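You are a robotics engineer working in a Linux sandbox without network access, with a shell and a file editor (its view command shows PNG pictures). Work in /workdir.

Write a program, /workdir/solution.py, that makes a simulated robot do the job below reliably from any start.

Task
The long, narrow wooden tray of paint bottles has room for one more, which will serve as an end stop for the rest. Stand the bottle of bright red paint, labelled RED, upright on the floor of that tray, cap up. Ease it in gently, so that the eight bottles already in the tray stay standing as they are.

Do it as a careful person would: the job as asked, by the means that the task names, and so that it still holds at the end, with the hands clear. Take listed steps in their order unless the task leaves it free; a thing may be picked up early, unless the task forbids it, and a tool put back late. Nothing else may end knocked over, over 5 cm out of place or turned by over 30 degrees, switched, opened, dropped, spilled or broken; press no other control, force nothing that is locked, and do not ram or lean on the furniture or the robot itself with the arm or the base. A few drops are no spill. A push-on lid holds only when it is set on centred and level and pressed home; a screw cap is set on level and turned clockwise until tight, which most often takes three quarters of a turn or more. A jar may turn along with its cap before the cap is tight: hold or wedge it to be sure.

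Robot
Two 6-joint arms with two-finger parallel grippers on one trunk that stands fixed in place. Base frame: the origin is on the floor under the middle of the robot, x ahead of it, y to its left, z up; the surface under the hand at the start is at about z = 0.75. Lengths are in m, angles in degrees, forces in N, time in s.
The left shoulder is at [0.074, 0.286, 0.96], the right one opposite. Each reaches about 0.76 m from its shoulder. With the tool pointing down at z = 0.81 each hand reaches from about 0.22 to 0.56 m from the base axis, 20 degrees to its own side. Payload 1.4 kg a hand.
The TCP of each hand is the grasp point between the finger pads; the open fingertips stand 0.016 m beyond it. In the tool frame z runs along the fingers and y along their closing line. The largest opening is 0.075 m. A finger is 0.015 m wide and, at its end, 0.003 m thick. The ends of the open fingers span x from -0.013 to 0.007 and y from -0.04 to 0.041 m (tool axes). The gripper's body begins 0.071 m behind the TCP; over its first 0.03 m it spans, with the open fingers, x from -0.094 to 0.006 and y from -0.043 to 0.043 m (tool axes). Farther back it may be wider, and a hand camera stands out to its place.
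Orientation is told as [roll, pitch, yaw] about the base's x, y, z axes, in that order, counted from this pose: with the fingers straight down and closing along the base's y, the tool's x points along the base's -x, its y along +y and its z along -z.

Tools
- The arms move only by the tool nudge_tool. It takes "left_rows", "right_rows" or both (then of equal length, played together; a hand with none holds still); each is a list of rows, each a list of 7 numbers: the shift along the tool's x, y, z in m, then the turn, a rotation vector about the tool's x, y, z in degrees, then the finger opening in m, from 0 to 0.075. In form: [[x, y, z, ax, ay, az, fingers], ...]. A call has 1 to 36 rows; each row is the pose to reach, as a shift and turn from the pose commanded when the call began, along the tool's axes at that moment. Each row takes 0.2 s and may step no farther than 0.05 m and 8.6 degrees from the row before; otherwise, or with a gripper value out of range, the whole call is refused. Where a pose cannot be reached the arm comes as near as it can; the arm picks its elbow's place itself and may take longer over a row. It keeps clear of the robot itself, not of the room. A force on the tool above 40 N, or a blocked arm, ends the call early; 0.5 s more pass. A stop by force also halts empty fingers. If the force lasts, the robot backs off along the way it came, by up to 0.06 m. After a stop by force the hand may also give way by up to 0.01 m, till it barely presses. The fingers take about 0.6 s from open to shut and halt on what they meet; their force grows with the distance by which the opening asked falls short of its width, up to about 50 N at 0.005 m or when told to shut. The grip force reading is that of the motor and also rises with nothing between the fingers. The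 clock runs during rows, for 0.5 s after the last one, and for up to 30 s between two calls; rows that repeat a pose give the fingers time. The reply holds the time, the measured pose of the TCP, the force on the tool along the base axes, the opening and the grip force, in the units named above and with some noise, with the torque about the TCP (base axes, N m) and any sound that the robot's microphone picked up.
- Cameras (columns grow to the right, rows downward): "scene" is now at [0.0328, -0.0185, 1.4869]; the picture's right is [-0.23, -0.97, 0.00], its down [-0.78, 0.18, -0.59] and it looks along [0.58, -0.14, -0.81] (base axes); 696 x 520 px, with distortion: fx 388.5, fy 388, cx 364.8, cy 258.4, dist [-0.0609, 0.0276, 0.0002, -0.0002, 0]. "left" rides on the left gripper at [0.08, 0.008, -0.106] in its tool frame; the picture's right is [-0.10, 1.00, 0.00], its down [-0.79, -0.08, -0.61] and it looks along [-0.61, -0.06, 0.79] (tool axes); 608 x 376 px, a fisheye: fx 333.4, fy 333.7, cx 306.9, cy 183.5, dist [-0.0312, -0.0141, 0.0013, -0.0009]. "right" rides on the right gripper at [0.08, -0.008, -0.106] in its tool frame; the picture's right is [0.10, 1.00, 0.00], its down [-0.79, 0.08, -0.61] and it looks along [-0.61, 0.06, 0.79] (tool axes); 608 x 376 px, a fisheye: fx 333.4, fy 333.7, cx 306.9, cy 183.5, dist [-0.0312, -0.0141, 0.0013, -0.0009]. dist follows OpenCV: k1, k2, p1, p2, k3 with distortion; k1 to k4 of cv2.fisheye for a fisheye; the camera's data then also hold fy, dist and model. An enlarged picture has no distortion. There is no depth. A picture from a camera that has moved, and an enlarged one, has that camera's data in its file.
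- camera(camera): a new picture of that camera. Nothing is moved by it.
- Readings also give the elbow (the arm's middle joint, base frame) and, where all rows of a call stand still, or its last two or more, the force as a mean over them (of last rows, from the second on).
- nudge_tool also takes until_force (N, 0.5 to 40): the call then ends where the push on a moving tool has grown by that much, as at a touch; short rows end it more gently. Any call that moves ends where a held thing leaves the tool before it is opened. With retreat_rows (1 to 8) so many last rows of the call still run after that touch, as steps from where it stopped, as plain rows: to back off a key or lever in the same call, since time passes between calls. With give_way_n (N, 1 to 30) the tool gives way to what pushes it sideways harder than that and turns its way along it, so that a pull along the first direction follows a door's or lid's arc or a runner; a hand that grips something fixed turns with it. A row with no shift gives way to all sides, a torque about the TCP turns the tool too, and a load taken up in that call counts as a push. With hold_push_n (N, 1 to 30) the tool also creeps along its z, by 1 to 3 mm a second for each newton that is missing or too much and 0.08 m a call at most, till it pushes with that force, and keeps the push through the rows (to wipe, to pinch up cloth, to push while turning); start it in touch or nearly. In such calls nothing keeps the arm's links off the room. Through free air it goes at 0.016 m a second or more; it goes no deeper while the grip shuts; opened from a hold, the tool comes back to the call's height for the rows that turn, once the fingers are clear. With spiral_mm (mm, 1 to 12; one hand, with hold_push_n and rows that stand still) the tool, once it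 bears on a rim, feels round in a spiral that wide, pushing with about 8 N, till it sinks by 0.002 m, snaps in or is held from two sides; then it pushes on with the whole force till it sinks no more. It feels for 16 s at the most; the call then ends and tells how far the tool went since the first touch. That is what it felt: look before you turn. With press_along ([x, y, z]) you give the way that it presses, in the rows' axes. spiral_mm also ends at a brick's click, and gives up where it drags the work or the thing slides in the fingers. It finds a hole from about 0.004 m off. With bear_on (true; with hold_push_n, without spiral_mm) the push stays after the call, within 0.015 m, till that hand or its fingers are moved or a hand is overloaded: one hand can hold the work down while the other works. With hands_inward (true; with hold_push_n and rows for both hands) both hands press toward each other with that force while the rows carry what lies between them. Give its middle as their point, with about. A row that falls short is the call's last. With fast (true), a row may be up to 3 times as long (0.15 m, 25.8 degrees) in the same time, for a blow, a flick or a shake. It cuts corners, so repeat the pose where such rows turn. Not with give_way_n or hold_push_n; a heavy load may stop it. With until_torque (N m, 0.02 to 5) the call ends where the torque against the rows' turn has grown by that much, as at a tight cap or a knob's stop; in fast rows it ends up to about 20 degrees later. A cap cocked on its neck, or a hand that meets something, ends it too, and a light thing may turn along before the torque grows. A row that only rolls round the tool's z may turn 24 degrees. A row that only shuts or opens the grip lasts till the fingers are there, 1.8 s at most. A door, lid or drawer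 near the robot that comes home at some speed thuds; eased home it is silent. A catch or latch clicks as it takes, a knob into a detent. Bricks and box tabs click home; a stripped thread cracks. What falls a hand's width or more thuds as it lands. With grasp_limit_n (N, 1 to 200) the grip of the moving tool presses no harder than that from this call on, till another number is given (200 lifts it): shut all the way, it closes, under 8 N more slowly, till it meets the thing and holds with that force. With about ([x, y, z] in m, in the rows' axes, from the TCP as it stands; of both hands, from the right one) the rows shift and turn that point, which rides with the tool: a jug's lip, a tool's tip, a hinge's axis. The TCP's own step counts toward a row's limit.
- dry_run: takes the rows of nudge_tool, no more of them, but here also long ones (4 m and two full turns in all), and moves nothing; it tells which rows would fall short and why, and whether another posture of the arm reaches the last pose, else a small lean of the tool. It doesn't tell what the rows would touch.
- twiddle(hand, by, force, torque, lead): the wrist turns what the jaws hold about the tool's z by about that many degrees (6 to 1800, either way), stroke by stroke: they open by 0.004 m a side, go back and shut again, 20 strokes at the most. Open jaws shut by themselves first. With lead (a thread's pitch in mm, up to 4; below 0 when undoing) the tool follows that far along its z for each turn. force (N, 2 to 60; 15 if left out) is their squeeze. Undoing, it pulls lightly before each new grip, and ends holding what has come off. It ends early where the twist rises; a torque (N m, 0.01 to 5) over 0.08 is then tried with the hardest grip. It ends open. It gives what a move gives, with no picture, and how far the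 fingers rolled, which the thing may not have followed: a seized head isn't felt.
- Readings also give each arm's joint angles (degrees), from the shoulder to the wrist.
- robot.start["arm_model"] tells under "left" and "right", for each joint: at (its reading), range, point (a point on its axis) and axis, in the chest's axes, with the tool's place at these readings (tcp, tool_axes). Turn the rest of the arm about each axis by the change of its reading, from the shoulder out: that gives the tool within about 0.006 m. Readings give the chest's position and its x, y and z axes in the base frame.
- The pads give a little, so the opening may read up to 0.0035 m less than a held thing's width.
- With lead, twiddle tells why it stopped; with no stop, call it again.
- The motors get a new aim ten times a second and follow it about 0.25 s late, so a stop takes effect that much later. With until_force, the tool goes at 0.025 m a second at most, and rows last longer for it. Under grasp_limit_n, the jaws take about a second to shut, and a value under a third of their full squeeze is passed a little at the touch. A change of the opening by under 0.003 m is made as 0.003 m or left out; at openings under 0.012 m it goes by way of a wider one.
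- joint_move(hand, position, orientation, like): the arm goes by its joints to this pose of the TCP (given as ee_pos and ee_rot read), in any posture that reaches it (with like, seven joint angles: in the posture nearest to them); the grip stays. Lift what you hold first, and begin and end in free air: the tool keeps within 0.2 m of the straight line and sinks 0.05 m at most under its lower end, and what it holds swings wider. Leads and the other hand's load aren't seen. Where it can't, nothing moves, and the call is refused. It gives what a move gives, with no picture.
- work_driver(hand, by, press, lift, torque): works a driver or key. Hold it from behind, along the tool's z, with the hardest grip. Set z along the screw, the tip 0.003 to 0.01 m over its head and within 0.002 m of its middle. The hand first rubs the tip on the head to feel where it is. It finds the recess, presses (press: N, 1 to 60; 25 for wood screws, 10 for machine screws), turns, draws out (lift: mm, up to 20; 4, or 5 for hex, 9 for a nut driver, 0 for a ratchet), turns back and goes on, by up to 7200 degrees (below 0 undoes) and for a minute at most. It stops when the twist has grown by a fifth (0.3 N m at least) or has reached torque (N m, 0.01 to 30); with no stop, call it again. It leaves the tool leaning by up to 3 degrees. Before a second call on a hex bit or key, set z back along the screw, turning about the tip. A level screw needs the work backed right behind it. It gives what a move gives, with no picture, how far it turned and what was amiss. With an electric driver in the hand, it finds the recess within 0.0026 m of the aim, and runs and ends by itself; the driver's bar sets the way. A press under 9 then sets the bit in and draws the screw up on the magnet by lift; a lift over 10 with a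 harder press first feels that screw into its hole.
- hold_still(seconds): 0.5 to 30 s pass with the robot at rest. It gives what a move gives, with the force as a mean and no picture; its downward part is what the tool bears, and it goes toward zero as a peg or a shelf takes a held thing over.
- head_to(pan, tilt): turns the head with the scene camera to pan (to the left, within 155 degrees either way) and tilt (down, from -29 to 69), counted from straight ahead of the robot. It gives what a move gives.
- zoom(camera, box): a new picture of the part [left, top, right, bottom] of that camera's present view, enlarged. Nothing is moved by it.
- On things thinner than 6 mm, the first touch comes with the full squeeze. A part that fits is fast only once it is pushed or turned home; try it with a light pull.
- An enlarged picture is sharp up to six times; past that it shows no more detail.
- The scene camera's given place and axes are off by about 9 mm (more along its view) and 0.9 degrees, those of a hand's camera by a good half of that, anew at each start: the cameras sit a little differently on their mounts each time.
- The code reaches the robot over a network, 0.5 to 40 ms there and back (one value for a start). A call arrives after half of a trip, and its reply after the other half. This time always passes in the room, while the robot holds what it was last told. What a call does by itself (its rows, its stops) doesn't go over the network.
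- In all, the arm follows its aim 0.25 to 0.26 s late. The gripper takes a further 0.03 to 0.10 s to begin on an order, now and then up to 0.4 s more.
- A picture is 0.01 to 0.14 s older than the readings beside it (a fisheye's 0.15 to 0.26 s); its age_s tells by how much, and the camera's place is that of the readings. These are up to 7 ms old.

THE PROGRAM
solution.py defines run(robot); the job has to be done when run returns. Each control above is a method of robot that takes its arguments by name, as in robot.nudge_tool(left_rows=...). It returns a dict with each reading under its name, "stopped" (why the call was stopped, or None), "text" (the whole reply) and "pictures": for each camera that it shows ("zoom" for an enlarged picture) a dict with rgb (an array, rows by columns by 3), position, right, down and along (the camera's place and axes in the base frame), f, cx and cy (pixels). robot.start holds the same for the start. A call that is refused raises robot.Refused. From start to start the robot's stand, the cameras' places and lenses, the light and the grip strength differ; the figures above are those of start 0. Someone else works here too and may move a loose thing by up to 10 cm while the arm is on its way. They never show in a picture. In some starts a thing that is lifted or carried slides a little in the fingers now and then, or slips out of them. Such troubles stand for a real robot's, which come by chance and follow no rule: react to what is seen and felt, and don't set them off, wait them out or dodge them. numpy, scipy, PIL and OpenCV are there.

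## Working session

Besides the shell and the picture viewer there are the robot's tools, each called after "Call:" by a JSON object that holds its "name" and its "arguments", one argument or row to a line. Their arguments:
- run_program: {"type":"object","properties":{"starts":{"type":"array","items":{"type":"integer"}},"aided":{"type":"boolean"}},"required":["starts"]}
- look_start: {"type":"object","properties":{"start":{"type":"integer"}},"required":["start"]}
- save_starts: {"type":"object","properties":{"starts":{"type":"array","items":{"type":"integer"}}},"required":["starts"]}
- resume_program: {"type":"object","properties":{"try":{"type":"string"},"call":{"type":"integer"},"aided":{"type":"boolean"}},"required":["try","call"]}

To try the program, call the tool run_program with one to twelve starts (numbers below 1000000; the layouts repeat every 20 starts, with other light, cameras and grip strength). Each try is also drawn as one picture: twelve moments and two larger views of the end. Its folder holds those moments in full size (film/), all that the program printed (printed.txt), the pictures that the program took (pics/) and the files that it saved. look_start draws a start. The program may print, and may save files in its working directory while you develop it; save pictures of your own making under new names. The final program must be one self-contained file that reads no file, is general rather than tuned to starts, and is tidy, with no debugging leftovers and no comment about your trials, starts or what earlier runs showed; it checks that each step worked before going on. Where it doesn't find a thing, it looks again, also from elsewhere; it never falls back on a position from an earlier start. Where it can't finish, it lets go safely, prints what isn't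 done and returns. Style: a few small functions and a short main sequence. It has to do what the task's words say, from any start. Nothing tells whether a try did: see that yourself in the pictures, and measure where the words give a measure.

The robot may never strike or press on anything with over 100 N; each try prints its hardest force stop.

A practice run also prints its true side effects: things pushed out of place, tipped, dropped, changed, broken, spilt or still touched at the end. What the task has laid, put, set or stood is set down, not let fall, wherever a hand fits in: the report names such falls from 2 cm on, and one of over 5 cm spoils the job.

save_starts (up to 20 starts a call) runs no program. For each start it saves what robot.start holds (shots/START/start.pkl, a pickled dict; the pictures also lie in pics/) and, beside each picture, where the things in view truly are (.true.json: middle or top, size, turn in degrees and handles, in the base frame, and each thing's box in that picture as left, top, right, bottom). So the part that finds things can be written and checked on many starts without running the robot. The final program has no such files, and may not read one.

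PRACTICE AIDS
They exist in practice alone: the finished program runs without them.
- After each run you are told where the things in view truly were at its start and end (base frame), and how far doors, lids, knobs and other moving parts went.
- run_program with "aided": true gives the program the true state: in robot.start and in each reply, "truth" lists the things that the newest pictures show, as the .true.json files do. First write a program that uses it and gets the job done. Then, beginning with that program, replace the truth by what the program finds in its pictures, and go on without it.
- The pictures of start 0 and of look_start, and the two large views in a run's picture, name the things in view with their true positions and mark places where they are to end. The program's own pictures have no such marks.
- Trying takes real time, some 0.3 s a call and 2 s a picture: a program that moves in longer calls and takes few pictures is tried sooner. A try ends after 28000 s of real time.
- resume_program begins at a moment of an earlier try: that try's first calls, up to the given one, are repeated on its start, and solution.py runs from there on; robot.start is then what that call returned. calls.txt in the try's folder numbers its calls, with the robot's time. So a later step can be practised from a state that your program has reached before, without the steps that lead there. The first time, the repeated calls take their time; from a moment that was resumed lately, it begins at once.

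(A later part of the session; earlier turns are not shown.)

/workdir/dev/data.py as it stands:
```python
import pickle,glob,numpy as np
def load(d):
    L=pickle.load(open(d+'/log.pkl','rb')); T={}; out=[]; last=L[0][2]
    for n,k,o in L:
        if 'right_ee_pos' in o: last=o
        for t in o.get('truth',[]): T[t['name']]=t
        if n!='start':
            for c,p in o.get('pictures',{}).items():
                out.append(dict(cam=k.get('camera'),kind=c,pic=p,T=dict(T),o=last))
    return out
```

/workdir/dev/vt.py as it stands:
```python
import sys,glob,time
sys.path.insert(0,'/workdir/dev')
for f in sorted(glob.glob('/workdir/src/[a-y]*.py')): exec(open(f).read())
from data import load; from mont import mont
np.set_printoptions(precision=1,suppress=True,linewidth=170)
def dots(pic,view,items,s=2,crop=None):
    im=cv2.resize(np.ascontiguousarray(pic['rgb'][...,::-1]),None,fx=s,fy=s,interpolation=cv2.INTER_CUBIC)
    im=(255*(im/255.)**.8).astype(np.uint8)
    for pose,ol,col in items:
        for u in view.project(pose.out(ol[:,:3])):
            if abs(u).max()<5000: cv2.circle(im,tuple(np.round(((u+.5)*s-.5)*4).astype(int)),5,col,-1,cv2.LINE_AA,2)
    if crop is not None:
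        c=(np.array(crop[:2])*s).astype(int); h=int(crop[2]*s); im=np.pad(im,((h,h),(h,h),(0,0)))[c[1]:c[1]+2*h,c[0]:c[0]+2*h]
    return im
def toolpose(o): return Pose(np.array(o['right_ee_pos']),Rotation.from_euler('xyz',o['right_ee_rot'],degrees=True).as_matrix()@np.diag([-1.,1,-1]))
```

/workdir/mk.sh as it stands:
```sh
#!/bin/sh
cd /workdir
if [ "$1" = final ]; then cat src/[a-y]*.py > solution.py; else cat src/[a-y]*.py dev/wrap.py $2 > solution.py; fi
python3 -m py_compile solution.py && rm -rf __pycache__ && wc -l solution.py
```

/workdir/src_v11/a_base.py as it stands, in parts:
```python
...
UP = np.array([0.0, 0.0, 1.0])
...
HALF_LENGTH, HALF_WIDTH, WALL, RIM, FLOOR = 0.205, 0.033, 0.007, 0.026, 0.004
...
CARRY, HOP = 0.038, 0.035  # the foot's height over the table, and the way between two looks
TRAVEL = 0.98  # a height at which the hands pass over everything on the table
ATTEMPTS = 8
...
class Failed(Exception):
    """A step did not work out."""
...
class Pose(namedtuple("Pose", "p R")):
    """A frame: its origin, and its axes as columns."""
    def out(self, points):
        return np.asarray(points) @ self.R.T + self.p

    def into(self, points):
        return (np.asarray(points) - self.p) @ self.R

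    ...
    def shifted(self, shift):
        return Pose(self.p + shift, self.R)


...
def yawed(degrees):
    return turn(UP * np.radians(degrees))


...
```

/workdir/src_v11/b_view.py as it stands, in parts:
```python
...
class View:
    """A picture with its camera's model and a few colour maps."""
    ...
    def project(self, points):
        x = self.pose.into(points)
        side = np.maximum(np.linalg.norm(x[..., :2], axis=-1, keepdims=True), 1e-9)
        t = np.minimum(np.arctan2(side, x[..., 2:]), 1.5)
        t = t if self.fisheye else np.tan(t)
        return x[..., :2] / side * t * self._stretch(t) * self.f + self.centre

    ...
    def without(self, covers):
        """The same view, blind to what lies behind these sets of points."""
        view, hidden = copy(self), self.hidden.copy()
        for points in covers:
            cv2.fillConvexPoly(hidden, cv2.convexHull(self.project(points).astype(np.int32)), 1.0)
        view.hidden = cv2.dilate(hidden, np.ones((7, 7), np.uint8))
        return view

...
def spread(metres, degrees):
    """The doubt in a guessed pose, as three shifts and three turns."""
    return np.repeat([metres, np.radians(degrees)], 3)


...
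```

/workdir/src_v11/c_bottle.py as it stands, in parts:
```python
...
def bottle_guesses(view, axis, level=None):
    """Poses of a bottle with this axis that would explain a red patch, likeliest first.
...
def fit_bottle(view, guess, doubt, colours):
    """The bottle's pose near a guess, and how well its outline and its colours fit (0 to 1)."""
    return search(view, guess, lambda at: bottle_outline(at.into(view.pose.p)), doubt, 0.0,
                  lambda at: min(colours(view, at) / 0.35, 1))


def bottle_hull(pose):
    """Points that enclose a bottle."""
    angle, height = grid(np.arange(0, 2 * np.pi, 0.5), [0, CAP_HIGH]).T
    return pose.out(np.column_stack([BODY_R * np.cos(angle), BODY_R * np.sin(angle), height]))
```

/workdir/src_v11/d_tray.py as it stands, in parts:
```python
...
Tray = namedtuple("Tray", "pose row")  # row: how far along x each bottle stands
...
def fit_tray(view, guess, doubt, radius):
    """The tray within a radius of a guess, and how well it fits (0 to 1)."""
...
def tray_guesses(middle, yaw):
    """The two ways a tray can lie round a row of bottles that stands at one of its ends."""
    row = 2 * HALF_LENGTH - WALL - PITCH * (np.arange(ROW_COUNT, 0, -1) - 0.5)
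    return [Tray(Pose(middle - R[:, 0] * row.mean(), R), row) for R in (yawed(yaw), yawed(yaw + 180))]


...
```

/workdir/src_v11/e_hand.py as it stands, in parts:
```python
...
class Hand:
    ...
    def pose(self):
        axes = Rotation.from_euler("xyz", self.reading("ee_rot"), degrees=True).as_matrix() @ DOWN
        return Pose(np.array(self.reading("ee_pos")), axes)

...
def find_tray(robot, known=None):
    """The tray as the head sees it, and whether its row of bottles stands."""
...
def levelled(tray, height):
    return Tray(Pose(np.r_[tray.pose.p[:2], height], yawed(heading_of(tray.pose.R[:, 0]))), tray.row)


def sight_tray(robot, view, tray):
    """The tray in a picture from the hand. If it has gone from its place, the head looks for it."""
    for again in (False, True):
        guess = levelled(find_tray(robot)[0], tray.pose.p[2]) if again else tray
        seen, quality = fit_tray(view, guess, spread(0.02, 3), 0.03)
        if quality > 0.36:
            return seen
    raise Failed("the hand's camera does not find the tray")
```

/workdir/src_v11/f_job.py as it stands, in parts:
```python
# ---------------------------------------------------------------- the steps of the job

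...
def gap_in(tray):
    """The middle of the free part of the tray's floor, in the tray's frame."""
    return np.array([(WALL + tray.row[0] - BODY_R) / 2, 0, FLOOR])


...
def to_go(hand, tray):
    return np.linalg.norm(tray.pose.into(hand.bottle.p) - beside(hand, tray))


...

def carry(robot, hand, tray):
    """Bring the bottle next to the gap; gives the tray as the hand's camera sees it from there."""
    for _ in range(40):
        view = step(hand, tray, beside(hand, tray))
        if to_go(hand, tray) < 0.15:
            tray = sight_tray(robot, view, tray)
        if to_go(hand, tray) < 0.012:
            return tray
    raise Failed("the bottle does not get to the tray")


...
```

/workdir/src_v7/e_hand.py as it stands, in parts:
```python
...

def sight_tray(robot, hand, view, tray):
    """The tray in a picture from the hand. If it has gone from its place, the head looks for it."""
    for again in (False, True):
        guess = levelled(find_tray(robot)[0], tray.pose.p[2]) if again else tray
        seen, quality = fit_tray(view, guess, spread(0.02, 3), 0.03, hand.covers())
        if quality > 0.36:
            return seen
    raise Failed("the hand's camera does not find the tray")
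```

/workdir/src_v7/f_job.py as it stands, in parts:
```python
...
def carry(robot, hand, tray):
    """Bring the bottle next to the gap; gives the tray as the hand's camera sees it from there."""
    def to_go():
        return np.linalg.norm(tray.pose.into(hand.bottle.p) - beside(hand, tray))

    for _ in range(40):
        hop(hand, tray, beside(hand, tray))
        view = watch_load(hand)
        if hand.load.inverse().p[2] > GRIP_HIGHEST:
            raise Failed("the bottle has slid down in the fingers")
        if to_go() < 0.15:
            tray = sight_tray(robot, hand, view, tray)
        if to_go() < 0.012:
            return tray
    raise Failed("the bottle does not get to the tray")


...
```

```bash
cd /workdir; cat > dev/t12.py <<'E'
import json
exec(open('/workdir/dev/vt.py').read())
from PIL import Image
OFF=[(0,0),(.035,.035),(.035,.106)]
for d in sorted(glob.glob('/workdir/runs/027_start*'))[:9]:
    st=int(d.split('start')[-1]); o=np.r_[OFF[st%20%3],0]
    t=tray_guesses(np.zeros(3),45)[0]; R=yawed(45)
    tray=Tray(Pose(np.array([.495,.212,.75])+o-R[:,0]*HALF_LENGTH,R),t.row); out=[]
    for j in sorted(glob.glob(d+'/pics/*_right.json'))[8:22]:
        p=json.load(open(j)); p['rgb']=np.array(Image.open(j[:-4]+'png').convert('RGB')); v=View(p)
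        foot=v.pose.p+v.pose.R@[.008,-.05,.125]
        g=bottle_guesses(v,UP)[:1]
        if not g: continue
        b,q=fit_bottle(v,g[0],spread(.015,6),redness)
        go=np.linalg.norm(tray.pose.into(b.p)-[.043,-.075,CARRY])
        if not .07<go<.19: continue
        u=v.project(tray.pose.out([[tray.row[0],0,.05],gap_in(tray)]))[:,0]
        q=fit_tray(v.without([bottle_hull(b)]),tray,spread(.02,3),.03)[1]
        out.append(f'{go*1000:.0f}: u{u[0]:.0f}/{u[1]:.0f} q{q:.2f}')
    print(st,st%20%3,' | '.join(out))
E
time python3 dev/t12.py
```

```text
200 0 188: u631/649 q0.24 | 154: u608/629 q0.31
201 1 180: u595/615 q0.45 | 147: u569/591 q0.58 | 114: u541/565 q0.56 | 80: u516/542 q0.53
202 2 161: u573/600 q0.56 | 130: u553/582 q0.56 | 97: u528/560 q0.54
203 0 163: u599/620 q0.45 | 129: u573/596 q0.56 | 96: u542/568 q0.55
204 1 159: u602/623 q0.54 | 131: u583/606 q0.54 | 94: u552/578 q0.52
205 2 180: u574/599 q0.56 | 146: u551/579 q0.60 | 111: u530/561 q0.60 | 79: u509/543 q0.55
206 0 185: u626/644 q0.09 | 153: u600/621 q0.30 | 119: u575/599 q0.65 | 86: u543/569 q0.55
207 1 185: u611/629 q0.35 | 153: u589/611 q0.48 | 120: u562/586 q0.57 | 87: u535/561 q0.58
208 2 158: u569/600 q0.48 | 127: u549/583 q0.56 | 94: u525/562 q0.51
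real	0m48.462s
user	0m48.490s
sys	0m0.116s
```

```bash
cd /workdir; python3 - <<'E'
p='src/f_job.py'; s=open(p).read()
old=s[s.index('def sight_tray'):s.index('# ---------------------------------------------------------------- the steps')]
s=s.replace(old,'')
s=s.replace('''def carry(robot, hand, tray):''','''def sight_tray(robot, hand, view, tray):
    """The tray in a picture from the hand, once it is in sight. If it has gone, the head looks for it."""
    for again in (False, True):
        guess = levelled(find_tray(robot)[0], tray.pose.p[2]) if again else tray
        if to_go(hand, guess) > IN_SIGHT:
            return guess
        seen, quality = fit_tray(view, guess, spread(0.02, 3), 0.03)
        if quality > 0.36:
            return seen
    raise Failed("the hand's camera does not find the tray")


def carry(robot, hand, tray):''')
s=s.replace('''        if to_go(hand, tray) < 0.15:
            tray = sight_tray(robot, view, tray)
''','''        tray = sight_tray(robot, hand, view, tray)
''')
open(p,'w').write(s)
p='src/a_base.py'; s=open(p).read()
s=s.replace('''TRAVEL = 0.98''','''IN_SIGHT = 0.125  # with so little of the way left, the tray's free end is in the picture of the hand's camera
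TRAVEL = 0.98''')
open(p,'w').write(s)
E
sed -n '/^def levelled/,/^def pick_up/p;/^def sight_tray/,/^def touch_down/p' src/f_job.py; awk 'length>120' src/*.py; cat dev/x_moved.py; ./mk.sh dev dev/x_moved.py
```

```text
_run1=_run
def _run(robot):
    global find_bottle
    OFF=[(.055,-.012),(.045,-.075),(-.06,.075),(.04,.12),(-.095,.06),(.025,-.04)]
    import os,re
    k=int(abs(robot.start['right_ee_pos'][0])*1e4)%len(OFF); print('offset',OFF[k])
    left,right=Hand(robot,'left'),Hand(robot,'right'); clear_away(left,right,None)
    tray=find_tray(robot)[0]; b=find_bottle(robot,tray); pick_up(right,b,tray); lv=right.bottle.p[2]
    right.move(right.pose.shifted(UP*.04),.012); g=right.pose.shifted(np.r_[OFF[k],0])
    right.move(Pose(g.p,tool_axes(heading_of(g.p-SHOULDER),right.lean)),.012,.004); touch_down(right,lv); right.grip(AJAR); clear_away(left,right,None)
    robot.start=robot.hold_still(seconds=.5)
    real=find_bottle; n=[0]
    def fake(r,t):
        n[0]+=1
        return b if n[0]==1 else real(r,t)
    find_bottle=fake
    _p('#### job'); _run1(robot)
885 solution.pyTraceback (most recent call last):
  File "<stdin>", line 2, in <module>
ValueError: substring not found
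```

```bash
cd /workdir; grep -n "def sight_tray\|def levelled\|the steps" src/*.py; python3 - <<'E'
p='src/e_hand.py'; s=open(p).read()
s=s[:s.index('def sight_tray')]
open(p,'w').write(s)
p='src/f_job.py'; s=open(p).read()
s=s.replace('''def carry(robot, hand, tray):''','''def sight_tray(robot, hand, view, tray):
    """The tray in a picture from the hand, once it is in sight. If it has gone, the head looks for it."""
    for again in (False, True):
        guess = levelled(find_tray(robot)[0], tray.pose.p[2]) if again else tray
        if to_go(hand, guess) > IN_SIGHT:
            return guess
        seen, quality = fit_tray(view, guess, spread(0.02, 3), 0.03)
        if quality > 0.36:
            return seen
    raise Failed("the hand's camera does not find the tray")


def carry(robot, hand, tray):''')
s=s.replace('''        if to_go(hand, tray) < 0.15:
            tray = sight_tray(robot, view, tray)
''','''        tray = sight_tray(robot, hand, view, tray)
''')
open(p,'w').write(s)
p='src/a_base.py'; s=open(p).read()
s=s.replace('''TRAVEL = 0.98''','''IN_SIGHT = 0.125  # with so little of the way left, the tray's free end is in the picture of the hand's camera
TRAVEL = 0.98''')
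open(p,'w').write(s)
E
./mk.sh final; diff final_v11.py solution.py; awk 'length>120' solution.py
cat > dev/x_tray.py <<'E'


# the first head sighting of the tray is shifted, as if the tray had been moved after it
_ft=find_tray; _k=[0]
def find_tray(robot,known=None):
    _k[0]+=1
    t,ok=_ft(robot,known)
    if _k[0]==1:
        OFF=[(0,.09),(0,-.09),(.07,.05),(-.06,.05),(.06,-.06),(-.05,-.06)]
        o=OFF[int(abs(robot.start['right_ee_pos'][0])*1e4)%len(OFF)]; print('believed offset',o)
        t=Tray(t.pose.shifted(np.r_[o,0]),t.row)
    return t,ok
E
./mk.sh dev dev/x_tray.py
```

```text
src/e_hand.py:164:def levelled(tray, height):
src/e_hand.py:168:def sight_tray(robot, view, tray):
src/f_job.py:1:# ---------------------------------------------------------------- the steps of the job
813 solution.py
37a38
> IN_SIGHT = 0.125  # with so little of the way left, the tray's free end is in the picture of the hand's camera
627,636d627
< def sight_tray(robot, view, tray):
<     """The tray in a picture from the hand. If it has gone from its place, the head looks for it."""
<     for again in (False, True):
<         guess = levelled(find_tray(robot)[0], tray.pose.p[2]) if again else tray
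<         seen, quality = fit_tray(view, guess, spread(0.02, 3), 0.03)
<         if quality > 0.36:
<             return seen
<     raise Failed("the hand's camera does not find the tray")
< 
< 
723a715,726
> def sight_tray(robot, hand, view, tray):
>     """The tray in a picture from the hand, once it is in sight. If it has gone, the head looks for it."""
>     for again in (False, True):
>         guess = levelled(find_tray(robot)[0], tray.pose.p[2]) if again else tray
>         if to_go(hand, guess) > IN_SIGHT:
>             return guess
>         seen, quality = fit_tray(view, guess, spread(0.02, 3), 0.03)
>         if quality > 0.36:
>             return seen
>     raise Failed("the hand's camera does not find the tray")
> 
> 
728,729c731
<         if to_go(hand, tray) < 0.15:
<             tray = sight_tray(robot, view, tray)
---
>         tray = sight_tray(robot, hand, view, tray)
882 solution.py
```

Call:
{"name": "run_program", "arguments": {
  "starts": [0,1,2,3,4,5],
  "aided": true
}}

```text
start 0: the program ran to its end; ended at 73 s after 78 calls; force stops 0; side effects: none; picture: runs/028_start0/film.png
truly, at the start (base frame, m): red paint bottle middle [0.44, -0.359, 0.793], turned 111.0 degrees; brown paint flip lid middle [0.415, 0.133, 0.849], turned to -0.0 degrees (shut 0.0, open 150.0); brown paint bottle cap middle [0.416, 0.133, 0.836], turned -135.0 degrees; black paint flip lid middle [0.444, 0.162, 0.849], turned to -0.0 degrees (shut 0.0, open 150.0); brown paint bottle middle [0.416, 0.133, 0.797], turned -135.0 degrees; black paint bottle cap middle [0.445, 0.162, 0.836], turned -135.0 degrees; black paint bottle middle [0.445, 0.162, 0.797], turned -135.0 degrees; white paint flip lid middle [0.473, 0.191, 0.849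], turned to -0.0 degrees (shut 0.0, open 150.0); white paint bottle cap middle [0.474, 0.191, 0.836], turned -135.0 degrees; white paint bottle middle [0.474, 0.191, 0.797], turned -135.0 degrees; red paint flip lid middle [0.441, -0.359, 0.845], turned to -0.0 degrees (shut 0.0, open 150.0); pink paint bottle cap middle [0.503, 0.22, 0.836], turned -135.0 degrees; red paint bottle cap middle [0.44, -0.359, 0.832], turned 111.0 degrees; butterfly painting middle [0.484, -0.205, 0.758], turned -135.0 degrees; pink paint bottle middle [0.503, 0.22, 0.797], turned -135.0 degrees; bottle tray middle [0.495, 0.212, 0.763], turned -135.0 degrees
truly, at the end (base frame, m): red paint bottle middle [0.384, 0.102, 0.797], turned 169.0 degrees; rubber stamp middle [0.191, -0.728, 0.913], turned -125.0 degrees; rose window painting middle [0.344, -0.459, 0.758], turned -138.0 degrees; yellow paint flip lid middle [0.515, -0.432, 0.845], turned to -0.0 degrees (shut 0.0, open 150.0); yellow paint bottle cap middle [0.515, -0.432, 0.832], turned -178.0 degrees; orange-tipped pen cap middle [0.436, -0.397, 0.755], turned 119.0 degrees; orange-tipped pen middle [0.408, -0.349, 0.755], turned 119.0 degrees; short dotting tool middle [0.461, -0.561, 0.754], turned -17.0 degrees; mount-board title card middle [0.089, -0.795, 0.881], turned -139.0 degrees; yellow paint bottle middle [0.515, -0.432, 0.793], turned -178.0 degrees; teal paint flip lid middle [0.536, -0.365, 0.845], turned to -0.0 degrees (shut 0.0, open 150.0); teal paint bottle cap middle [0.537, -0.365, 0.832], turned 143.0 degrees; ink pad lid middle [0.18, -0.859, 0.894], turned to -0.0 degrees (shut 0.0, open 175.0); ink pad middle [0.18, -0.859, 0.886], turned -135.0 degrees; red-tipped pen middle [0.54, -0.513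, 0.755], turned 143.0 degrees; teal paint bottle middle [0.537, -0.365, 0.793], turned 143.0 degrees
truly, parts that move: brown paint flip lid turns from 0 (shut) to 150 (open) degrees: -0 at the start, -0 to -0 on the way, -0 at the end; black paint flip lid turns from 0 (shut) to 150 (open) degrees: -0 at the start, -0 to -0 on the way, -0 at the end; white paint flip lid turns from 0 (shut) to 150 (open) degrees: -0 at the start, -0 to -0 on the way, -0 at the end; red paint flip lid turns from 0 (shut) to 150 (open) degrees: -0 at the start, -0 to -0 on the way, -0 at the end; teal paint flip lid turns from 0 (shut) to 150 (open) degrees: -0 at the start, -0 to -0 on the way, -0 at the end; yellow paint flip lid turns from 0 (shut) to 150 (open) degrees: -0 at the start, -0 to -0 on the way, -0 at the end; card drawer slides from 0 (shut) to 240 (open) mm: 0 at the start, 0 to 0 on the way, 0 at the end; pink paint flip lid turns from 0 (shut) to 150 (open) degrees: -0 at the start, -0 to -0 on the way, -0 at the end
believed offset (-0.05, -0.06)
The red bottle stands in the tray.

start 1: the program ran to its end; ended at 78 s after 87 calls; force stops 0; side effects: none; picture: runs/028_start1/film.png
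truly, at the start (base frame, m): red paint bottle middle [0.476, -0.324, 0.793], turned 111.0 degrees; bottle tray top [0.53, 0.247, 0.754], turned -135.0 degrees; brown paint flip lid middle [0.451, 0.169, 0.849], turned to -0.0 degrees (shut 0.0, open 150.0); brown paint bottle cap middle [0.451, 0.168, 0.836], turned -135.0 degrees; black paint flip lid middle [0.48, 0.198, 0.849], turned to -0.0 degrees (shut 0.0, open 150.0); black paint bottle cap middle [0.48, 0.197, 0.836], turned -135.0 degrees; brown paint bottle middle [0.451, 0.168, 0.797], turned -135.0 degrees; white paint flip lid middle [0.509, 0.227, 0.849], turned to -0.0 degrees (shut 0.0, open 150.0); white paint bottle cap middle [0.509, 0.226, 0.836], turned -135.0 degrees; black paint bottle middle [0.48, 0.197, 0.797], turned -135.0 degrees; white paint bottle middle [0.509, 0.226, 0.797], turned -135.0 degrees; pink paint flip lid middle [0.538, 0.256, 0.849], turned to -0.0 degrees (shut 0.0, open 150.0); pink paint bottle cap middle [0.538, 0.255, 0.836], turned -135.0 degrees; pink paint bottle middle [0.538, 0.255, 0.797], turned -135.0 degrees; purple paint flip lid middle [0.567, 0.285, 0.849], turned to -0.0 degrees (shut 0.0, open 150.0); bottle tray middle [0.53, 0.247, 0.763], turned -135.0 degrees
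truly, at the end (base frame, m): red paint bottle middle [0.414, 0.129, 0.797], turned 153.0 degrees; bottle tray top [0.53, 0.248, 0.754], turned -135.0 degrees; rubber stamp middle [0.226, -0.693, 0.913], turned -125.0 degrees; rose window painting middle [0.379, -0.424, 0.758], turned -138.0 degrees; mount-board title card middle [0.124, -0.76, 0.881], turned -139.0 degrees; ink pad lid middle [0.215, -0.823, 0.894], turned to -0.0 degrees (shut 0.0, open 175.0); short dotting tool middle [0.496, -0.526, 0.754], turned -17.0 degrees; ink pad middle [0.216, -0.824, 0.886], turned -135.0 degrees; yellow paint flip lid middle [0.55, -0.396, 0.845], turned to -0.0 degrees (shut 0.0, open 150.0); orange-tipped pen cap middle [0.471, -0.361, 0.755], turned 119.0 degrees; yellow paint bottle cap middle [0.55, -0.397, 0.832], turned -178.0 degrees; orange-tipped pen middle [0.443, -0.314, 0.755], turned 119.0 degrees; card drawer middle [0.179, -0.767, 0.771], slid to 0.0 (shut 0.0, open 0.24); white paint flip lid middle [0.509, 0.227, 0.849], turned to -0.0 degrees (shut 0.0, open 150.0); black paint flip lid middle [0.48, 0.198, 0.849], turned to -0.0 degrees (shut 0.0, open 150.0); yellow paint bottle middle [0.55, -0.397, 0.793], turned -178.0 degrees
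truly, parts that move: brown paint flip lid turns from 0 (shut) to 150 (open) degrees: -0 at the start, -0 to -0 on the way, -0 at the end; black paint flip lid turns from 0 (shut) to 150 (open) degrees: -0 at the start, -0 to -0 on the way, -0 at the end; white paint flip lid turns from 0 (shut) to 150 (open) degrees: -0 at the start, -0 to -0 on the way, -0 at the end; pink paint flip lid turns from 0 (shut) to 150 (open) degrees: -0 at the start, -0 to -0 on the way, -0 at the end; purple paint flip lid turns from 0 (shut) to 150 (open) degrees: -0 at the start, -0 to -0 on the way, -0 at the end; red paint flip lid turns from 0 (shut) to 150 (open) degrees: -0 at the start, -0 to -0 on the way, -0 at the end; teal paint flip lid turns from 0 (shut) to 150 (open) degrees: -0 at the start, -0 to -0 on the way, -0 at the end; yellow paint flip lid turns from 0 (shut) to 150 (open) degrees: -0 at the start, -0 to -0 on the way, -0 at the end
believed offset (0.06, -0.06)
The red bottle stands in the tray.

start 2: the program ran to its end; ended at 81 s after 91 calls; force stops 0; side effects: none; picture: runs/028_start2/film.png
truly, at the start (base frame, m): red paint bottle middle [0.476, -0.253, 0.793], turned 111.0 degrees; bottle tray top [0.53, 0.318, 0.754], turned -135.0 degrees; brown paint flip lid middle [0.451, 0.239, 0.849], turned to -0.0 degrees (shut 0.0, open 150.0); rubber stamp middle [0.226, -0.622, 0.913], turned -125.0 degrees; brown paint bottle cap middle [0.451, 0.239, 0.836], turned -135.0 degrees; black paint flip lid middle [0.48, 0.268, 0.849], turned to -0.0 degrees (shut 0.0, open 150.0); black paint bottle cap middle [0.48, 0.268, 0.836], turned -135.0 degrees; brown paint bottle middle [0.451, 0.239, 0.797], turned -135.0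 degrees; white paint flip lid middle [0.509, 0.297, 0.849], turned to -0.0 degrees (shut 0.0, open 150.0); white paint bottle cap middle [0.509, 0.297, 0.836], turned -135.0 degrees; short dotting tool middle [0.496, -0.455, 0.754], turned -17.0 degrees; rose window painting middle [0.379, -0.353, 0.758], turned -138.0 degrees; black paint bottle middle [0.48, 0.268, 0.797], turned -135.0 degrees; pink paint flip lid middle [0.538, 0.326, 0.849], turned to -0.0 degrees (shut 0.0, open 150.0); white paint bottle middle [0.509, 0.297, 0.797], turned -135.0 degrees; pink paint bottle cap middle [0.538, 0.326, 0.836], turned -135.0 degrees
truly, at the end (base frame, m): red paint bottle middle [0.417, 0.209, 0.797], turned 162.0 degrees; rubber stamp middle [0.226, -0.622, 0.913], turned -125.0 degrees; mount-board title card middle [0.124, -0.689, 0.881], turned -139.0 degrees; ink pad lid middle [0.215, -0.753, 0.894], turned to -0.0 degrees (shut 0.0, open 175.0); ink pad middle [0.216, -0.753, 0.886], turned -135.0 degrees; rose window painting middle [0.379, -0.353, 0.758], turned -138.0 degrees; card drawer middle [0.179, -0.697, 0.771], slid to 0.0 (shut 0.0, open 0.24); brown paint flip lid middle [0.451, 0.239, 0.849], turned to -0.0 degrees (shut 0.0, open 150.0); black paint flip lid middle [0.48, 0.268, 0.849], turned to -0.0 degrees (shut 0.0, open 150.0); red paint flip lid middle [0.417, 0.209, 0.849], turned to -0.0 degrees (shut 0.0, open 150.0); brown paint bottle cap middle [0.451, 0.239, 0.836], turned -135.0 degrees; white paint flip lid middle [0.509, 0.297, 0.849], turned to -0.0 degrees (shut 0.0, open 150.0); black paint bottle cap middle [0.48, 0.268, 0.836], turned -135.0 degrees; red paint bottle cap middle [0.417, 0.209, 0.836], turned 162.0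 degrees; white paint bottle cap middle [0.509, 0.297, 0.836], turned -135.0 degrees; pink paint flip lid middle [0.538, 0.326, 0.849], turned to -0.0 degrees (shut 0.0, open 150.0)
truly, parts that move: brown paint flip lid turns from 0 (shut) to 150 (open) degrees: -0 at the start, -0 to -0 on the way, -0 at the end; black paint flip lid turns from 0 (shut) to 150 (open) degrees: -0 at the start, -0 to -0 on the way, -0 at the end; white paint flip lid turns from 0 (shut) to 150 (open) degrees: -0 at the start, -0 to -0 on the way, -0 at the end; pink paint flip lid turns from 0 (shut) to 150 (open) degrees: -0 at the start, -0 to -0 on the way, -0 at the end; yellow paint flip lid turns from 0 (shut) to 150 (open) degrees: -0 at the start, -0 to -0 on the way, -0 at the end; card drawer slides from 0 (shut) to 240 (open) mm: 0 at the start, 0 to 0 on the way, 0 at the end; red paint flip lid turns from 0 (shut) to 150 (open) degrees: -0 at the start, -0 to -0 on the way, -0 at the end; teal paint flip lid turns from 0 (shut) to 150 (open) degrees: -0 at the start, -0 to -0 on the way, -0 at the end
believed offset (0, 0.09)
The red bottle stands in the tray.

start 3: the program ran to its end; ended at 81 s after 87 calls; force stops 0; side effects: none; picture: runs/028_start3/film.png
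truly, at the start (base frame, m): red paint bottle middle [0.44, -0.359, 0.793], turned 111.0 degrees; bottle tray top [0.495, 0.212, 0.754], turned -135.0 degrees; brown paint flip lid middle [0.416, 0.133, 0.849], turned to -0.0 degrees (shut 0.0, open 150.0); red paint flip lid middle [0.441, -0.359, 0.845], turned to -0.0 degrees (shut 0.0, open 150.0); brown paint bottle cap middle [0.416, 0.133, 0.836], turned -135.0 degrees; red paint bottle cap middle [0.44, -0.359, 0.832], turned 111.0 degrees; black paint flip lid middle [0.445, 0.162, 0.849], turned to -0.0 degrees (shut 0.0, open 150.0); black paint bottle cap middle [0.445, 0.162, 0.836], turned -135.0 degrees; brown paint bottle middle [0.416, 0.133, 0.797], turned -135.0 degrees; orange-tipped pen middle [0.407, -0.349, 0.755], turned 119.0 degrees; teal paint flip lid middle [0.536, -0.365, 0.845], turned to -0.0 degrees (shut 0.0, open 150.0); black paint bottle middle [0.445, 0.162, 0.797], turned -135.0 degrees; white paint flip lid middle [0.474, 0.191, 0.849], turned to -0.0 degrees (shut 0.0, open 150.0); teal paint bottle cap middle [0.536, -0.365, 0.832], turned 143.0 degrees; white paint bottle cap middle [0.474, 0.191, 0.836], turned -135.0 degrees; butterfly painting middle [0.484, -0.205, 0.758], turned -135.0 degrees
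truly, at the end (base frame, m): red paint bottle middle [0.383, 0.098, 0.797], turned 171.0 degrees; rubber stamp middle [0.191, -0.728, 0.913], turned -125.0 degrees; rose window painting middle [0.344, -0.459, 0.758], turned -138.0 degrees; yellow paint flip lid middle [0.515, -0.432, 0.845], turned to -0.0 degrees (shut 0.0, open 150.0); yellow paint bottle cap middle [0.515, -0.432, 0.832], turned -178.0 degrees; orange-tipped pen cap middle [0.435, -0.397, 0.755], turned 118.0 degrees; orange-tipped pen middle [0.407, -0.349, 0.755], turned 119.0 degrees; short dotting tool middle [0.461, -0.561, 0.754], turned -17.0 degrees; teal paint flip lid middle [0.536, -0.365, 0.845], turned to -0.0 degrees (shut 0.0, open 150.0); yellow paint bottle middle [0.515, -0.432, 0.793], turned -178.0 degrees; teal paint bottle cap middle [0.536, -0.365, 0.832], turned 143.0 degrees; mount-board title card middle [0.088, -0.795, 0.881], turned -139.0 degrees; teal paint bottle middle [0.536, -0.365, 0.793], turned 143.0 degrees; red-tipped pen middle [0.54, -0.513, 0.755], turned 143.0 degrees; ink pad lid middle [0.18, -0.859, 0.894], turned to -0.0 degrees (shut 0.0, open 175.0); ink pad middle [0.18, -0.859, 0.886], turned -135.0 degrees
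truly, parts that move: brown paint flip lid turns from 0 (shut) to 150 (open) degrees: -0 at the start, -0 to -0 on the way, -0 at the end; red paint flip lid turns from 0 (shut) to 150 (open) degrees: -0 at the start, -0 to -0 on the way, -0 at the end; black paint flip lid turns from 0 (shut) to 150 (open) degrees: -0 at the start, -0 to -0 on the way, -0 at the end; teal paint flip lid turns from 0 (shut) to 150 (open) degrees: -0 at the start, -0 to -0 on the way, -0 at the end; white paint flip lid turns from 0 (shut) to 150 (open) degrees: -0 at the start, -0 to -0 on the way, -0 at the end; yellow paint flip lid turns from 0 (shut) to 150 (open) degrees: -0 at the start, -0 to -0 on the way, -0 at the end; pink paint flip lid turns from 0 (shut) to 150 (open) degrees: -0 at the start, -0 to -0 on the way, -0 at the end; purple paint flip lid turns from 0 (shut) to 150 (open) degrees: -0 at the start, -0 to -0 on the way, -0 at the end
believed offset (0.06, -0.06)
The red bottle stands in the tray.

start 4: the program ran to its end; ended at 75 s after 82 calls; force stops 0; side effects: none; picture: runs/028_start4/film.png
truly, at the start (base frame, m): red paint bottle middle [0.476, -0.324, 0.793], turned 111.0 degrees; bottle tray top [0.53, 0.247, 0.754], turned -135.0 degrees; brown paint flip lid middle [0.451, 0.169, 0.849], turned to -0.0 degrees (shut 0.0, open 150.0); brown paint bottle cap middle [0.451, 0.168, 0.836], turned -135.0 degrees; black paint flip lid middle [0.48, 0.198, 0.849], turned to -0.0 degrees (shut 0.0, open 150.0); black paint bottle cap middle [0.48, 0.197, 0.836], turned -135.0 degrees; brown paint bottle middle [0.451, 0.168, 0.797], turned -135.0 degrees; white paint flip lid middle [0.509, 0.227, 0.849], turned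 to -0.0 degrees (shut 0.0, open 150.0); black paint bottle middle [0.48, 0.197, 0.797], turned -135.0 degrees; white paint bottle cap middle [0.509, 0.226, 0.836], turned -135.0 degrees; white paint bottle middle [0.509, 0.226, 0.797], turned -135.0 degrees; pink paint flip lid middle [0.538, 0.256, 0.849], turned to -0.0 degrees (shut 0.0, open 150.0); pink paint bottle cap middle [0.538, 0.255, 0.836], turned -135.0 degrees; rubber stamp middle [0.226, -0.693, 0.913], turned -125.0 degrees; pink paint bottle middle [0.538, 0.255, 0.797], turned -135.0 degrees; purple paint flip lid middle [0.567, 0.285, 0.849], turned to -0.0 degrees (shut 0.0, open 150.0)
truly, at the end (base frame, m): red paint bottle middle [0.416, 0.134, 0.797], turned 166.0 degrees; rubber stamp middle [0.226, -0.693, 0.913], turned -125.0 degrees; rose window painting middle [0.379, -0.424, 0.758], turned -138.0 degrees; mount-board title card middle [0.124, -0.76, 0.881], turned -139.0 degrees; yellow paint flip lid middle [0.55, -0.396, 0.845], turned to -0.0 degrees (shut 0.0, open 150.0); short dotting tool middle [0.496, -0.526, 0.754], turned -17.0 degrees; orange-tipped pen cap middle [0.469, -0.362, 0.755], turned 119.0 degrees; ink pad lid middle [0.215, -0.823, 0.894], turned to -0.0 degrees (shut 0.0, open 175.0); yellow paint bottle cap middle [0.55, -0.397, 0.832], turned -178.0 degrees; orange-tipped pen middle [0.44, -0.315, 0.755], turned 119.0 degrees; ink pad middle [0.216, -0.824, 0.886], turned -135.0 degrees; card drawer middle [0.179, -0.767, 0.771], slid to 0.0 (shut 0.0, open 0.24); yellow paint bottle middle [0.55, -0.397, 0.793], turned -178.0 degrees; white paint flip lid middle [0.509, 0.227, 0.849], turned to -0.0 degrees (shut 0.0, open 150.0); black paint flip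 lid middle [0.48, 0.198, 0.849], turned to -0.0 degrees (shut 0.0, open 150.0); teal paint flip lid middle [0.571, -0.33, 0.845], turned to -0.0 degrees (shut 0.0, open 150.0)
truly, parts that move: brown paint flip lid turns from 0 (shut) to 150 (open) degrees: -0 at the start, -0 to -0 on the way, -0 at the end; black paint flip lid turns from 0 (shut) to 150 (open) degrees: -0 at the start, -0 to -0 on the way, -0 at the end; white paint flip lid turns from 0 (shut) to 150 (open) degrees: -0 at the start, -0 to -0 on the way, -0 at the end; pink paint flip lid turns from 0 (shut) to 150 (open) degrees: -0 at the start, -0 to -0 on the way, -0 at the end; purple paint flip lid turns from 0 (shut) to 150 (open) degrees: -0 at the start, -0 to -0 on the way, -0 at the end; red paint flip lid turns from 0 (shut) to 150 (open) degrees: -0 at the start, -0 to -0 on the way, -0 at the end; yellow paint flip lid turns from 0 (shut) to 150 (open) degrees: -0 at the start, -0 to -0 on the way, -0 at the end; ink pad lid turns from 0 (shut) to 175 (open) degrees: -0 at the start, -0 to -0 on the way, -0 at the end
believed offset (0, -0.09)
The red bottle stands in the tray.

start 5: the program ran to its end; ended at 84 s after 92 calls; force stops 0; side effects: none; picture: runs/028_start5/film.png
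truly, at the start (base frame, m): red paint bottle middle [0.476, -0.253, 0.793], turned 111.0 degrees; bottle tray top [0.53, 0.318, 0.754], turned -135.0 degrees; rubber stamp middle [0.226, -0.622, 0.913], turned -125.0 degrees; brown paint flip lid middle [0.451, 0.239, 0.849], turned to -0.0 degrees (shut 0.0, open 150.0); brown paint bottle cap middle [0.451, 0.239, 0.836], turned -135.0 degrees; black paint flip lid middle [0.48, 0.268, 0.849], turned to -0.0 degrees (shut 0.0, open 150.0); brown paint bottle middle [0.451, 0.239, 0.797], turned -135.0 degrees; black paint bottle cap middle [0.48, 0.268, 0.836], turned -135.0 degrees; rose window painting middle [0.379, -0.353, 0.758], turned -138.0 degrees; black paint bottle middle [0.48, 0.268, 0.797], turned -135.0 degrees; white paint flip lid middle [0.509, 0.297, 0.849], turned to -0.0 degrees (shut 0.0, open 150.0); mount-board title card middle [0.124, -0.689, 0.881], turned -139.0 degrees; white paint bottle cap middle [0.509, 0.297, 0.836], turned -135.0 degrees; short dotting tool middle [0.496, -0.455, 0.754], turned -17.0 degrees; ink pad lid middle [0.215, -0.753, 0.894], turned to -0.0 degrees (shut 0.0, open 175.0); ink pad middle [0.216, -0.753, 0.886], turned -135.0 degrees
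truly, at the end (base frame, m): red paint bottle middle [0.412, 0.204, 0.797], turned 164.0 degrees; rubber stamp middle [0.226, -0.622, 0.913], turned -125.0 degrees; mount-board title card middle [0.124, -0.689, 0.881], turned -139.0 degrees; ink pad lid middle [0.215, -0.753, 0.894], turned to -0.0 degrees (shut 0.0, open 175.0); ink pad middle [0.216, -0.753, 0.886], turned -135.0 degrees; rose window painting middle [0.379, -0.353, 0.758], turned -138.0 degrees; card drawer middle [0.179, -0.697, 0.771], slid to 0.0 (shut 0.0, open 0.24); brown paint flip lid middle [0.451, 0.239, 0.849], turned to -0.0 degrees (shut 0.0, open 150.0); black paint flip lid middle [0.48, 0.268, 0.849], turned to -0.0 degrees (shut 0.0, open 150.0); white paint flip lid middle [0.509, 0.297, 0.849], turned to -0.0 degrees (shut 0.0, open 150.0); red paint flip lid middle [0.412, 0.204, 0.849], turned to -0.0 degrees (shut 0.0, open 150.0); brown paint bottle cap middle [0.451, 0.239, 0.836], turned -135.0 degrees; black paint bottle cap middle [0.48, 0.268, 0.836], turned -135.0 degrees; white paint bottle cap middle [0.509, 0.297, 0.836], turned -135.0 degrees; red paint bottle cap middle [0.412, 0.204, 0.836], turned 164.0 degrees; pink paint flip lid middle [0.538, 0.326, 0.849], turned to -0.0 degrees (shut 0.0, open 150.0)
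truly, parts that move: brown paint flip lid turns from 0 (shut) to 150 (open) degrees: -0 at the start, -0 to -0 on the way, -0 at the end; black paint flip lid turns from 0 (shut) to 150 (open) degrees: -0 at the start, -0 to -0 on the way, -0 at the end; white paint flip lid turns from 0 (shut) to 150 (open) degrees: -0 at the start, -0 to -0 on the way, -0 at the end; ink pad lid turns from 0 (shut) to 175 (open) degrees: -0 at the start, -0 to -0 on the way, -0 at the end; red paint flip lid turns from 0 (shut) to 150 (open) degrees: -0 at the start, -0 to -0 on the way, -0 at the end; card drawer slides from 0 (shut) to 240 (open) mm: 0 at the start, 0 to 0 on the way, 0 at the end; yellow paint flip lid turns from 0 (shut) to 150 (open) degrees: -0 at the start, -0 to -0 on the way, -0 at the end; pink paint flip lid turns from 0 (shut) to 150 (open) degrees: -0 at the start, -0 to -0 on the way, -0 at the end
believed offset (0, 0.09)
The red bottle stands in the tray.
```

```bash
cd /workdir; ./mk.sh final; cp solution.py final_v12.py; cp -r src src_v12; grep -c -i -E "truth|pickle|dbg" solution.py
```

```text
813 solution.py
0
```

Call:
{"name": "run_program", "arguments": {
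  "starts": [312,313,314,315,316,317,318,319,320,321,322,323]
}}

```text
start 312: the program ran to its end; ended at 74 s after 82 calls; force stops 0; side effects: none; picture: runs/029_start312/film.png
truly, at the start (base frame, m): red paint bottle middle [0.44, -0.359, 0.793], turned 111.0 degrees; bottle tray top [0.495, 0.212, 0.754], turned -135.0 degrees; brown paint flip lid middle [0.416, 0.133, 0.849], turned to -0.0 degrees (shut 0.0, open 150.0); brown paint bottle cap middle [0.416, 0.133, 0.836], turned -135.0 degrees; rose window painting middle [0.344, -0.459, 0.758], turned -138.0 degrees; black paint flip lid middle [0.445, 0.162, 0.849], turned to -0.0 degrees (shut 0.0, open 150.0); rubber stamp middle [0.191, -0.728, 0.913], turned -125.0 degrees; black paint bottle cap middle [0.445, 0.162, 0.836], turned -135.0 degrees; brown paint bottle middle [0.416, 0.133, 0.797], turned -135.0 degrees; red paint flip lid middle [0.441, -0.359, 0.845], turned to -0.0 degrees (shut 0.0, open 150.0); red paint bottle cap middle [0.44, -0.359, 0.832], turned 111.0 degrees; white paint flip lid middle [0.474, 0.191, 0.849], turned to -0.0 degrees (shut 0.0, open 150.0); black paint bottle middle [0.445, 0.162, 0.797], turned -135.0 degrees; white paint bottle cap middle [0.474, 0.191, 0.836], turned -135.0 degrees; yellow paint flip lid middle [0.515, -0.432, 0.845], turned to -0.0 degrees (shut 0.0, open 150.0); orange-tipped pen cap middle [0.436, -0.397, 0.755], turned 119.0 degrees
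truly, at the end (base frame, m): red paint bottle middle [0.38, 0.101, 0.797], turned 170.0 degrees; rose window painting middle [0.344, -0.459, 0.758], turned -138.0 degrees; rubber stamp middle [0.191, -0.728, 0.913], turned -125.0 degrees; yellow paint flip lid middle [0.515, -0.432, 0.845], turned to -0.0 degrees (shut 0.0, open 150.0); orange-tipped pen middle [0.402, -0.351, 0.755], turned 123.0 degrees; yellow paint bottle cap middle [0.515, -0.432, 0.832], turned -178.0 degrees; orange-tipped pen cap middle [0.433, -0.397, 0.755], turned 123.0 degrees; short dotting tool middle [0.461, -0.561, 0.754], turned -17.0 degrees; teal paint flip lid middle [0.536, -0.365, 0.845], turned to -0.0 degrees (shut 0.0, open 150.0); yellow paint bottle middle [0.515, -0.432, 0.793], turned -178.0 degrees; teal paint bottle cap middle [0.536, -0.365, 0.832], turned 143.0 degrees; mount-board title card middle [0.088, -0.795, 0.881], turned -139.0 degrees; teal paint bottle middle [0.536, -0.365, 0.793], turned 143.0 degrees; red-tipped pen middle [0.54, -0.513, 0.755], turned 143.0 degrees; ink pad lid middle [0.18, -0.859, 0.894], turned to -0.0 degrees (shut 0.0, open 175.0); ink pad middle [0.18, -0.859, 0.886], turned -135.0 degrees
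truly, parts that move: brown paint flip lid turns from 0 (shut) to 150 (open) degrees: -0 at the start, -0 to -0 on the way, -0 at the end; black paint flip lid turns from 0 (shut) to 150 (open) degrees: -0 at the start, -0 to -0 on the way, -0 at the end; red paint flip lid turns from 0 (shut) to 150 (open) degrees: -0 at the start, -0 to -0 on the way, -0 at the end; white paint flip lid turns from 0 (shut) to 150 (open) degrees: -0 at the start, -0 to -0 on the way, -0 at the end; yellow paint flip lid turns from 0 (shut) to 150 (open) degrees: -0 at the start, -0 to -0 on the way, -0 at the end; teal paint flip lid turns from 0 (shut) to 150 (open) degrees: -0 at the start, -0 to -0 on the way, -0 at the end; pink paint flip lid turns from 0 (shut) to 150 (open) degrees: -0 at the start, -0 to -0 on the way, -0 at the end; purple paint flip lid turns from 0 (shut) to 150 (open) degrees: -0 at the start, -0 to -0 on the way, -0 at the end
The red bottle stands in the tray.

start 313: the program ran to its end; ended at 75 s after 84 calls; force stops 0; side effects: none; picture: runs/029_start313/film.png
truly, at the start (base frame, m): red paint bottle middle [0.476, -0.324, 0.793], turned 111.0 degrees; bottle tray top [0.53, 0.247, 0.754], turned -135.0 degrees; brown paint flip lid middle [0.451, 0.169, 0.849], turned to -0.0 degrees (shut 0.0, open 150.0); brown paint bottle cap middle [0.451, 0.168, 0.836], turned -135.0 degrees; black paint flip lid middle [0.48, 0.198, 0.849], turned to -0.0 degrees (shut 0.0, open 150.0); black paint bottle cap middle [0.48, 0.197, 0.836], turned -135.0 degrees; brown paint bottle middle [0.451, 0.168, 0.797], turned -135.0 degrees; rubber stamp middle [0.226, -0.693, 0.913], turned -125.0 degrees; white paint flip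 lid middle [0.509, 0.227, 0.849], turned to -0.0 degrees (shut 0.0, open 150.0); black paint bottle middle [0.48, 0.197, 0.797], turned -135.0 degrees; white paint bottle cap middle [0.509, 0.226, 0.836], turned -135.0 degrees; white paint bottle middle [0.509, 0.226, 0.797], turned -135.0 degrees; pink paint flip lid middle [0.538, 0.256, 0.849], turned to -0.0 degrees (shut 0.0, open 150.0); pink paint bottle cap middle [0.538, 0.255, 0.836], turned -135.0 degrees; rose window painting middle [0.379, -0.424, 0.758], turned -138.0 degrees; pink paint bottle middle [0.538, 0.255, 0.797], turned -135.0 degrees
truly, at the end (base frame, m): red paint bottle middle [0.42, 0.133, 0.797], turned 164.0 degrees; rubber stamp middle [0.226, -0.693, 0.913], turned -125.0 degrees; rose window painting middle [0.379, -0.424, 0.758], turned -138.0 degrees; mount-board title card middle [0.124, -0.76, 0.881], turned -139.0 degrees; short dotting tool middle [0.496, -0.526, 0.754], turned -17.0 degrees; yellow paint flip lid middle [0.55, -0.396, 0.845], turned to -0.0 degrees (shut 0.0, open 150.0); orange-tipped pen cap middle [0.471, -0.361, 0.755], turned 119.0 degrees; ink pad lid middle [0.215, -0.823, 0.894], turned to -0.0 degrees (shut 0.0, open 175.0); yellow paint bottle cap middle [0.55, -0.397, 0.832], turned -178.0 degrees; orange-tipped pen middle [0.443, -0.314, 0.755], turned 119.0 degrees; ink pad middle [0.216, -0.824, 0.886], turned -135.0 degrees; card drawer middle [0.179, -0.767, 0.771], slid to 0.0 (shut 0.0, open 0.24); yellow paint bottle middle [0.55, -0.397, 0.793], turned -178.0 degrees; teal paint flip lid middle [0.571, -0.33, 0.845], turned to -0.0 degrees (shut 0.0, open 150.0); teal paint bottle cap middle [0.572, -0.33, 0.832], turned 143.0 degrees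; white paint flip lid middle [0.509, 0.227, 0.849], turned to -0.0 degrees (shut 0.0, open 150.0)
truly, parts that move: brown paint flip lid turns from 0 (shut) to 150 (open) degrees: -0 at the start, -0 to -0 on the way, -0 at the end; black paint flip lid turns from 0 (shut) to 150 (open) degrees: -0 at the start, -0 to -0 on the way, -0 at the end; white paint flip lid turns from 0 (shut) to 150 (open) degrees: -0 at the start, -0 to -0 on the way, -0 at the end; pink paint flip lid turns from 0 (shut) to 150 (open) degrees: -0 at the start, -0 to -0 on the way, -0 at the end; red paint flip lid turns from 0 (shut) to 150 (open) degrees: -0 at the start, -0 to -0 on the way, -0 at the end; yellow paint flip lid turns from 0 (shut) to 150 (open) degrees: -0 at the start, -0 to -0 on the way, -0 at the end; ink pad lid turns from 0 (shut) to 175 (open) degrees: -0 at the start, -0 to -0 on the way, -0 at the end; card drawer slides from 0 (shut) to 240 (open) mm: 0 at the start, 0 to 0 on the way, 0 at the end
The red bottle stands in the tray.

start 314: the program ran to its end; ended at 75 s after 84 calls; force stops 0; side effects: none; picture: runs/029_start314/film.png
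truly, at the start (base frame, m): red paint bottle middle [0.476, -0.253, 0.793], turned 111.0 degrees; bottle tray top [0.53, 0.318, 0.754], turned -135.0 degrees; brown paint flip lid middle [0.451, 0.239, 0.849], turned to -0.0 degrees (shut 0.0, open 150.0); brown paint bottle cap middle [0.451, 0.239, 0.836], turned -135.0 degrees; black paint flip lid middle [0.48, 0.268, 0.849], turned to -0.0 degrees (shut 0.0, open 150.0); black paint bottle cap middle [0.48, 0.268, 0.836], turned -135.0 degrees; white paint flip lid middle [0.509, 0.297, 0.849], turned to -0.0 degrees (shut 0.0, open 150.0); white paint bottle cap middle [0.509, 0.297, 0.836], turned -135.0 degrees; brown paint bottle middle [0.451, 0.239, 0.797], turned -135.0 degrees; black paint bottle middle [0.48, 0.268, 0.797], turned -135.0 degrees; pink paint flip lid middle [0.538, 0.326, 0.849], turned to -0.0 degrees (shut 0.0, open 150.0); pink paint bottle cap middle [0.538, 0.326, 0.836], turned -135.0 degrees; white paint bottle middle [0.509, 0.297, 0.797], turned -135.0 degrees; pink paint bottle middle [0.538, 0.326, 0.797], turned -135.0 degrees; rubber stamp middle [0.226, -0.622, 0.913], turned -125.0 degrees; purple paint flip lid middle [0.567, 0.355, 0.849], turned to -0.0 degrees (shut 0.0, open 150.0)
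truly, at the end (base frame, m): red paint bottle middle [0.415, 0.208, 0.797], turned 159.0 degrees; rubber stamp middle [0.226, -0.622, 0.913], turned -125.0 degrees; mount-board title card middle [0.124, -0.689, 0.881], turned -139.0 degrees; ink pad lid middle [0.215, -0.753, 0.894], turned to -0.0 degrees (shut 0.0, open 175.0); ink pad middle [0.216, -0.753, 0.886], turned -135.0 degrees; rose window painting middle [0.379, -0.353, 0.758], turned -138.0 degrees; card drawer middle [0.179, -0.697, 0.771], slid to 0.0 (shut 0.0, open 0.24); brown paint flip lid middle [0.451, 0.239, 0.849], turned to -0.0 degrees (shut 0.0, open 150.0); black paint flip lid middle [0.48, 0.268, 0.849], turned to -0.0 degrees (shut 0.0, open 150.0); red paint flip lid middle [0.415, 0.208, 0.849], turned to -0.0 degrees (shut 0.0, open 150.0); white paint flip lid middle [0.509, 0.297, 0.849], turned to -0.0 degrees (shut 0.0, open 150.0); brown paint bottle cap middle [0.451, 0.239, 0.836], turned -135.0 degrees; black paint bottle cap middle [0.48, 0.268, 0.836], turned -135.0 degrees; red paint bottle cap middle [0.415, 0.208, 0.836], turned 159.0 degrees; short dotting tool middle [0.496, -0.455, 0.754], turned -17.0 degrees; white paint bottle cap middle [0.509, 0.297, 0.836], turned -135.0 degrees
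truly, parts that move: brown paint flip lid turns from 0 (shut) to 150 (open) degrees: -0 at the start, -0 to -0 on the way, -0 at the end; black paint flip lid turns from 0 (shut) to 150 (open) degrees: -0 at the start, -0 to -0 on the way, -0 at the end; white paint flip lid turns from 0 (shut) to 150 (open) degrees: -0 at the start, -0 to -0 on the way, -0 at the end; pink paint flip lid turns from 0 (shut) to 150 (open) degrees: -0 at the start, -0 to -0 on the way, -0 at the end; purple paint flip lid turns from 0 (shut) to 150 (open) degrees: -0 at the start, -0 to -0 on the way, -0 at the end; ink pad lid turns from 0 (shut) to 175 (open) degrees: -0 at the start, -0 to -0 on the way, -0 at the end; red paint flip lid turns from 0 (shut) to 150 (open) degrees: -0 at the start, -0 to -0 on the way, -0 at the end; yellow paint flip lid turns from 0 (shut) to 150 (open) degrees: -0 at the start, -0 to -0 on the way, -0 at the end
The red bottle stands in the tray.

start 315: the program ran to its end; ended at 76 s after 86 calls; force stops 0; side effects: none; picture: runs/029_start315/film.png
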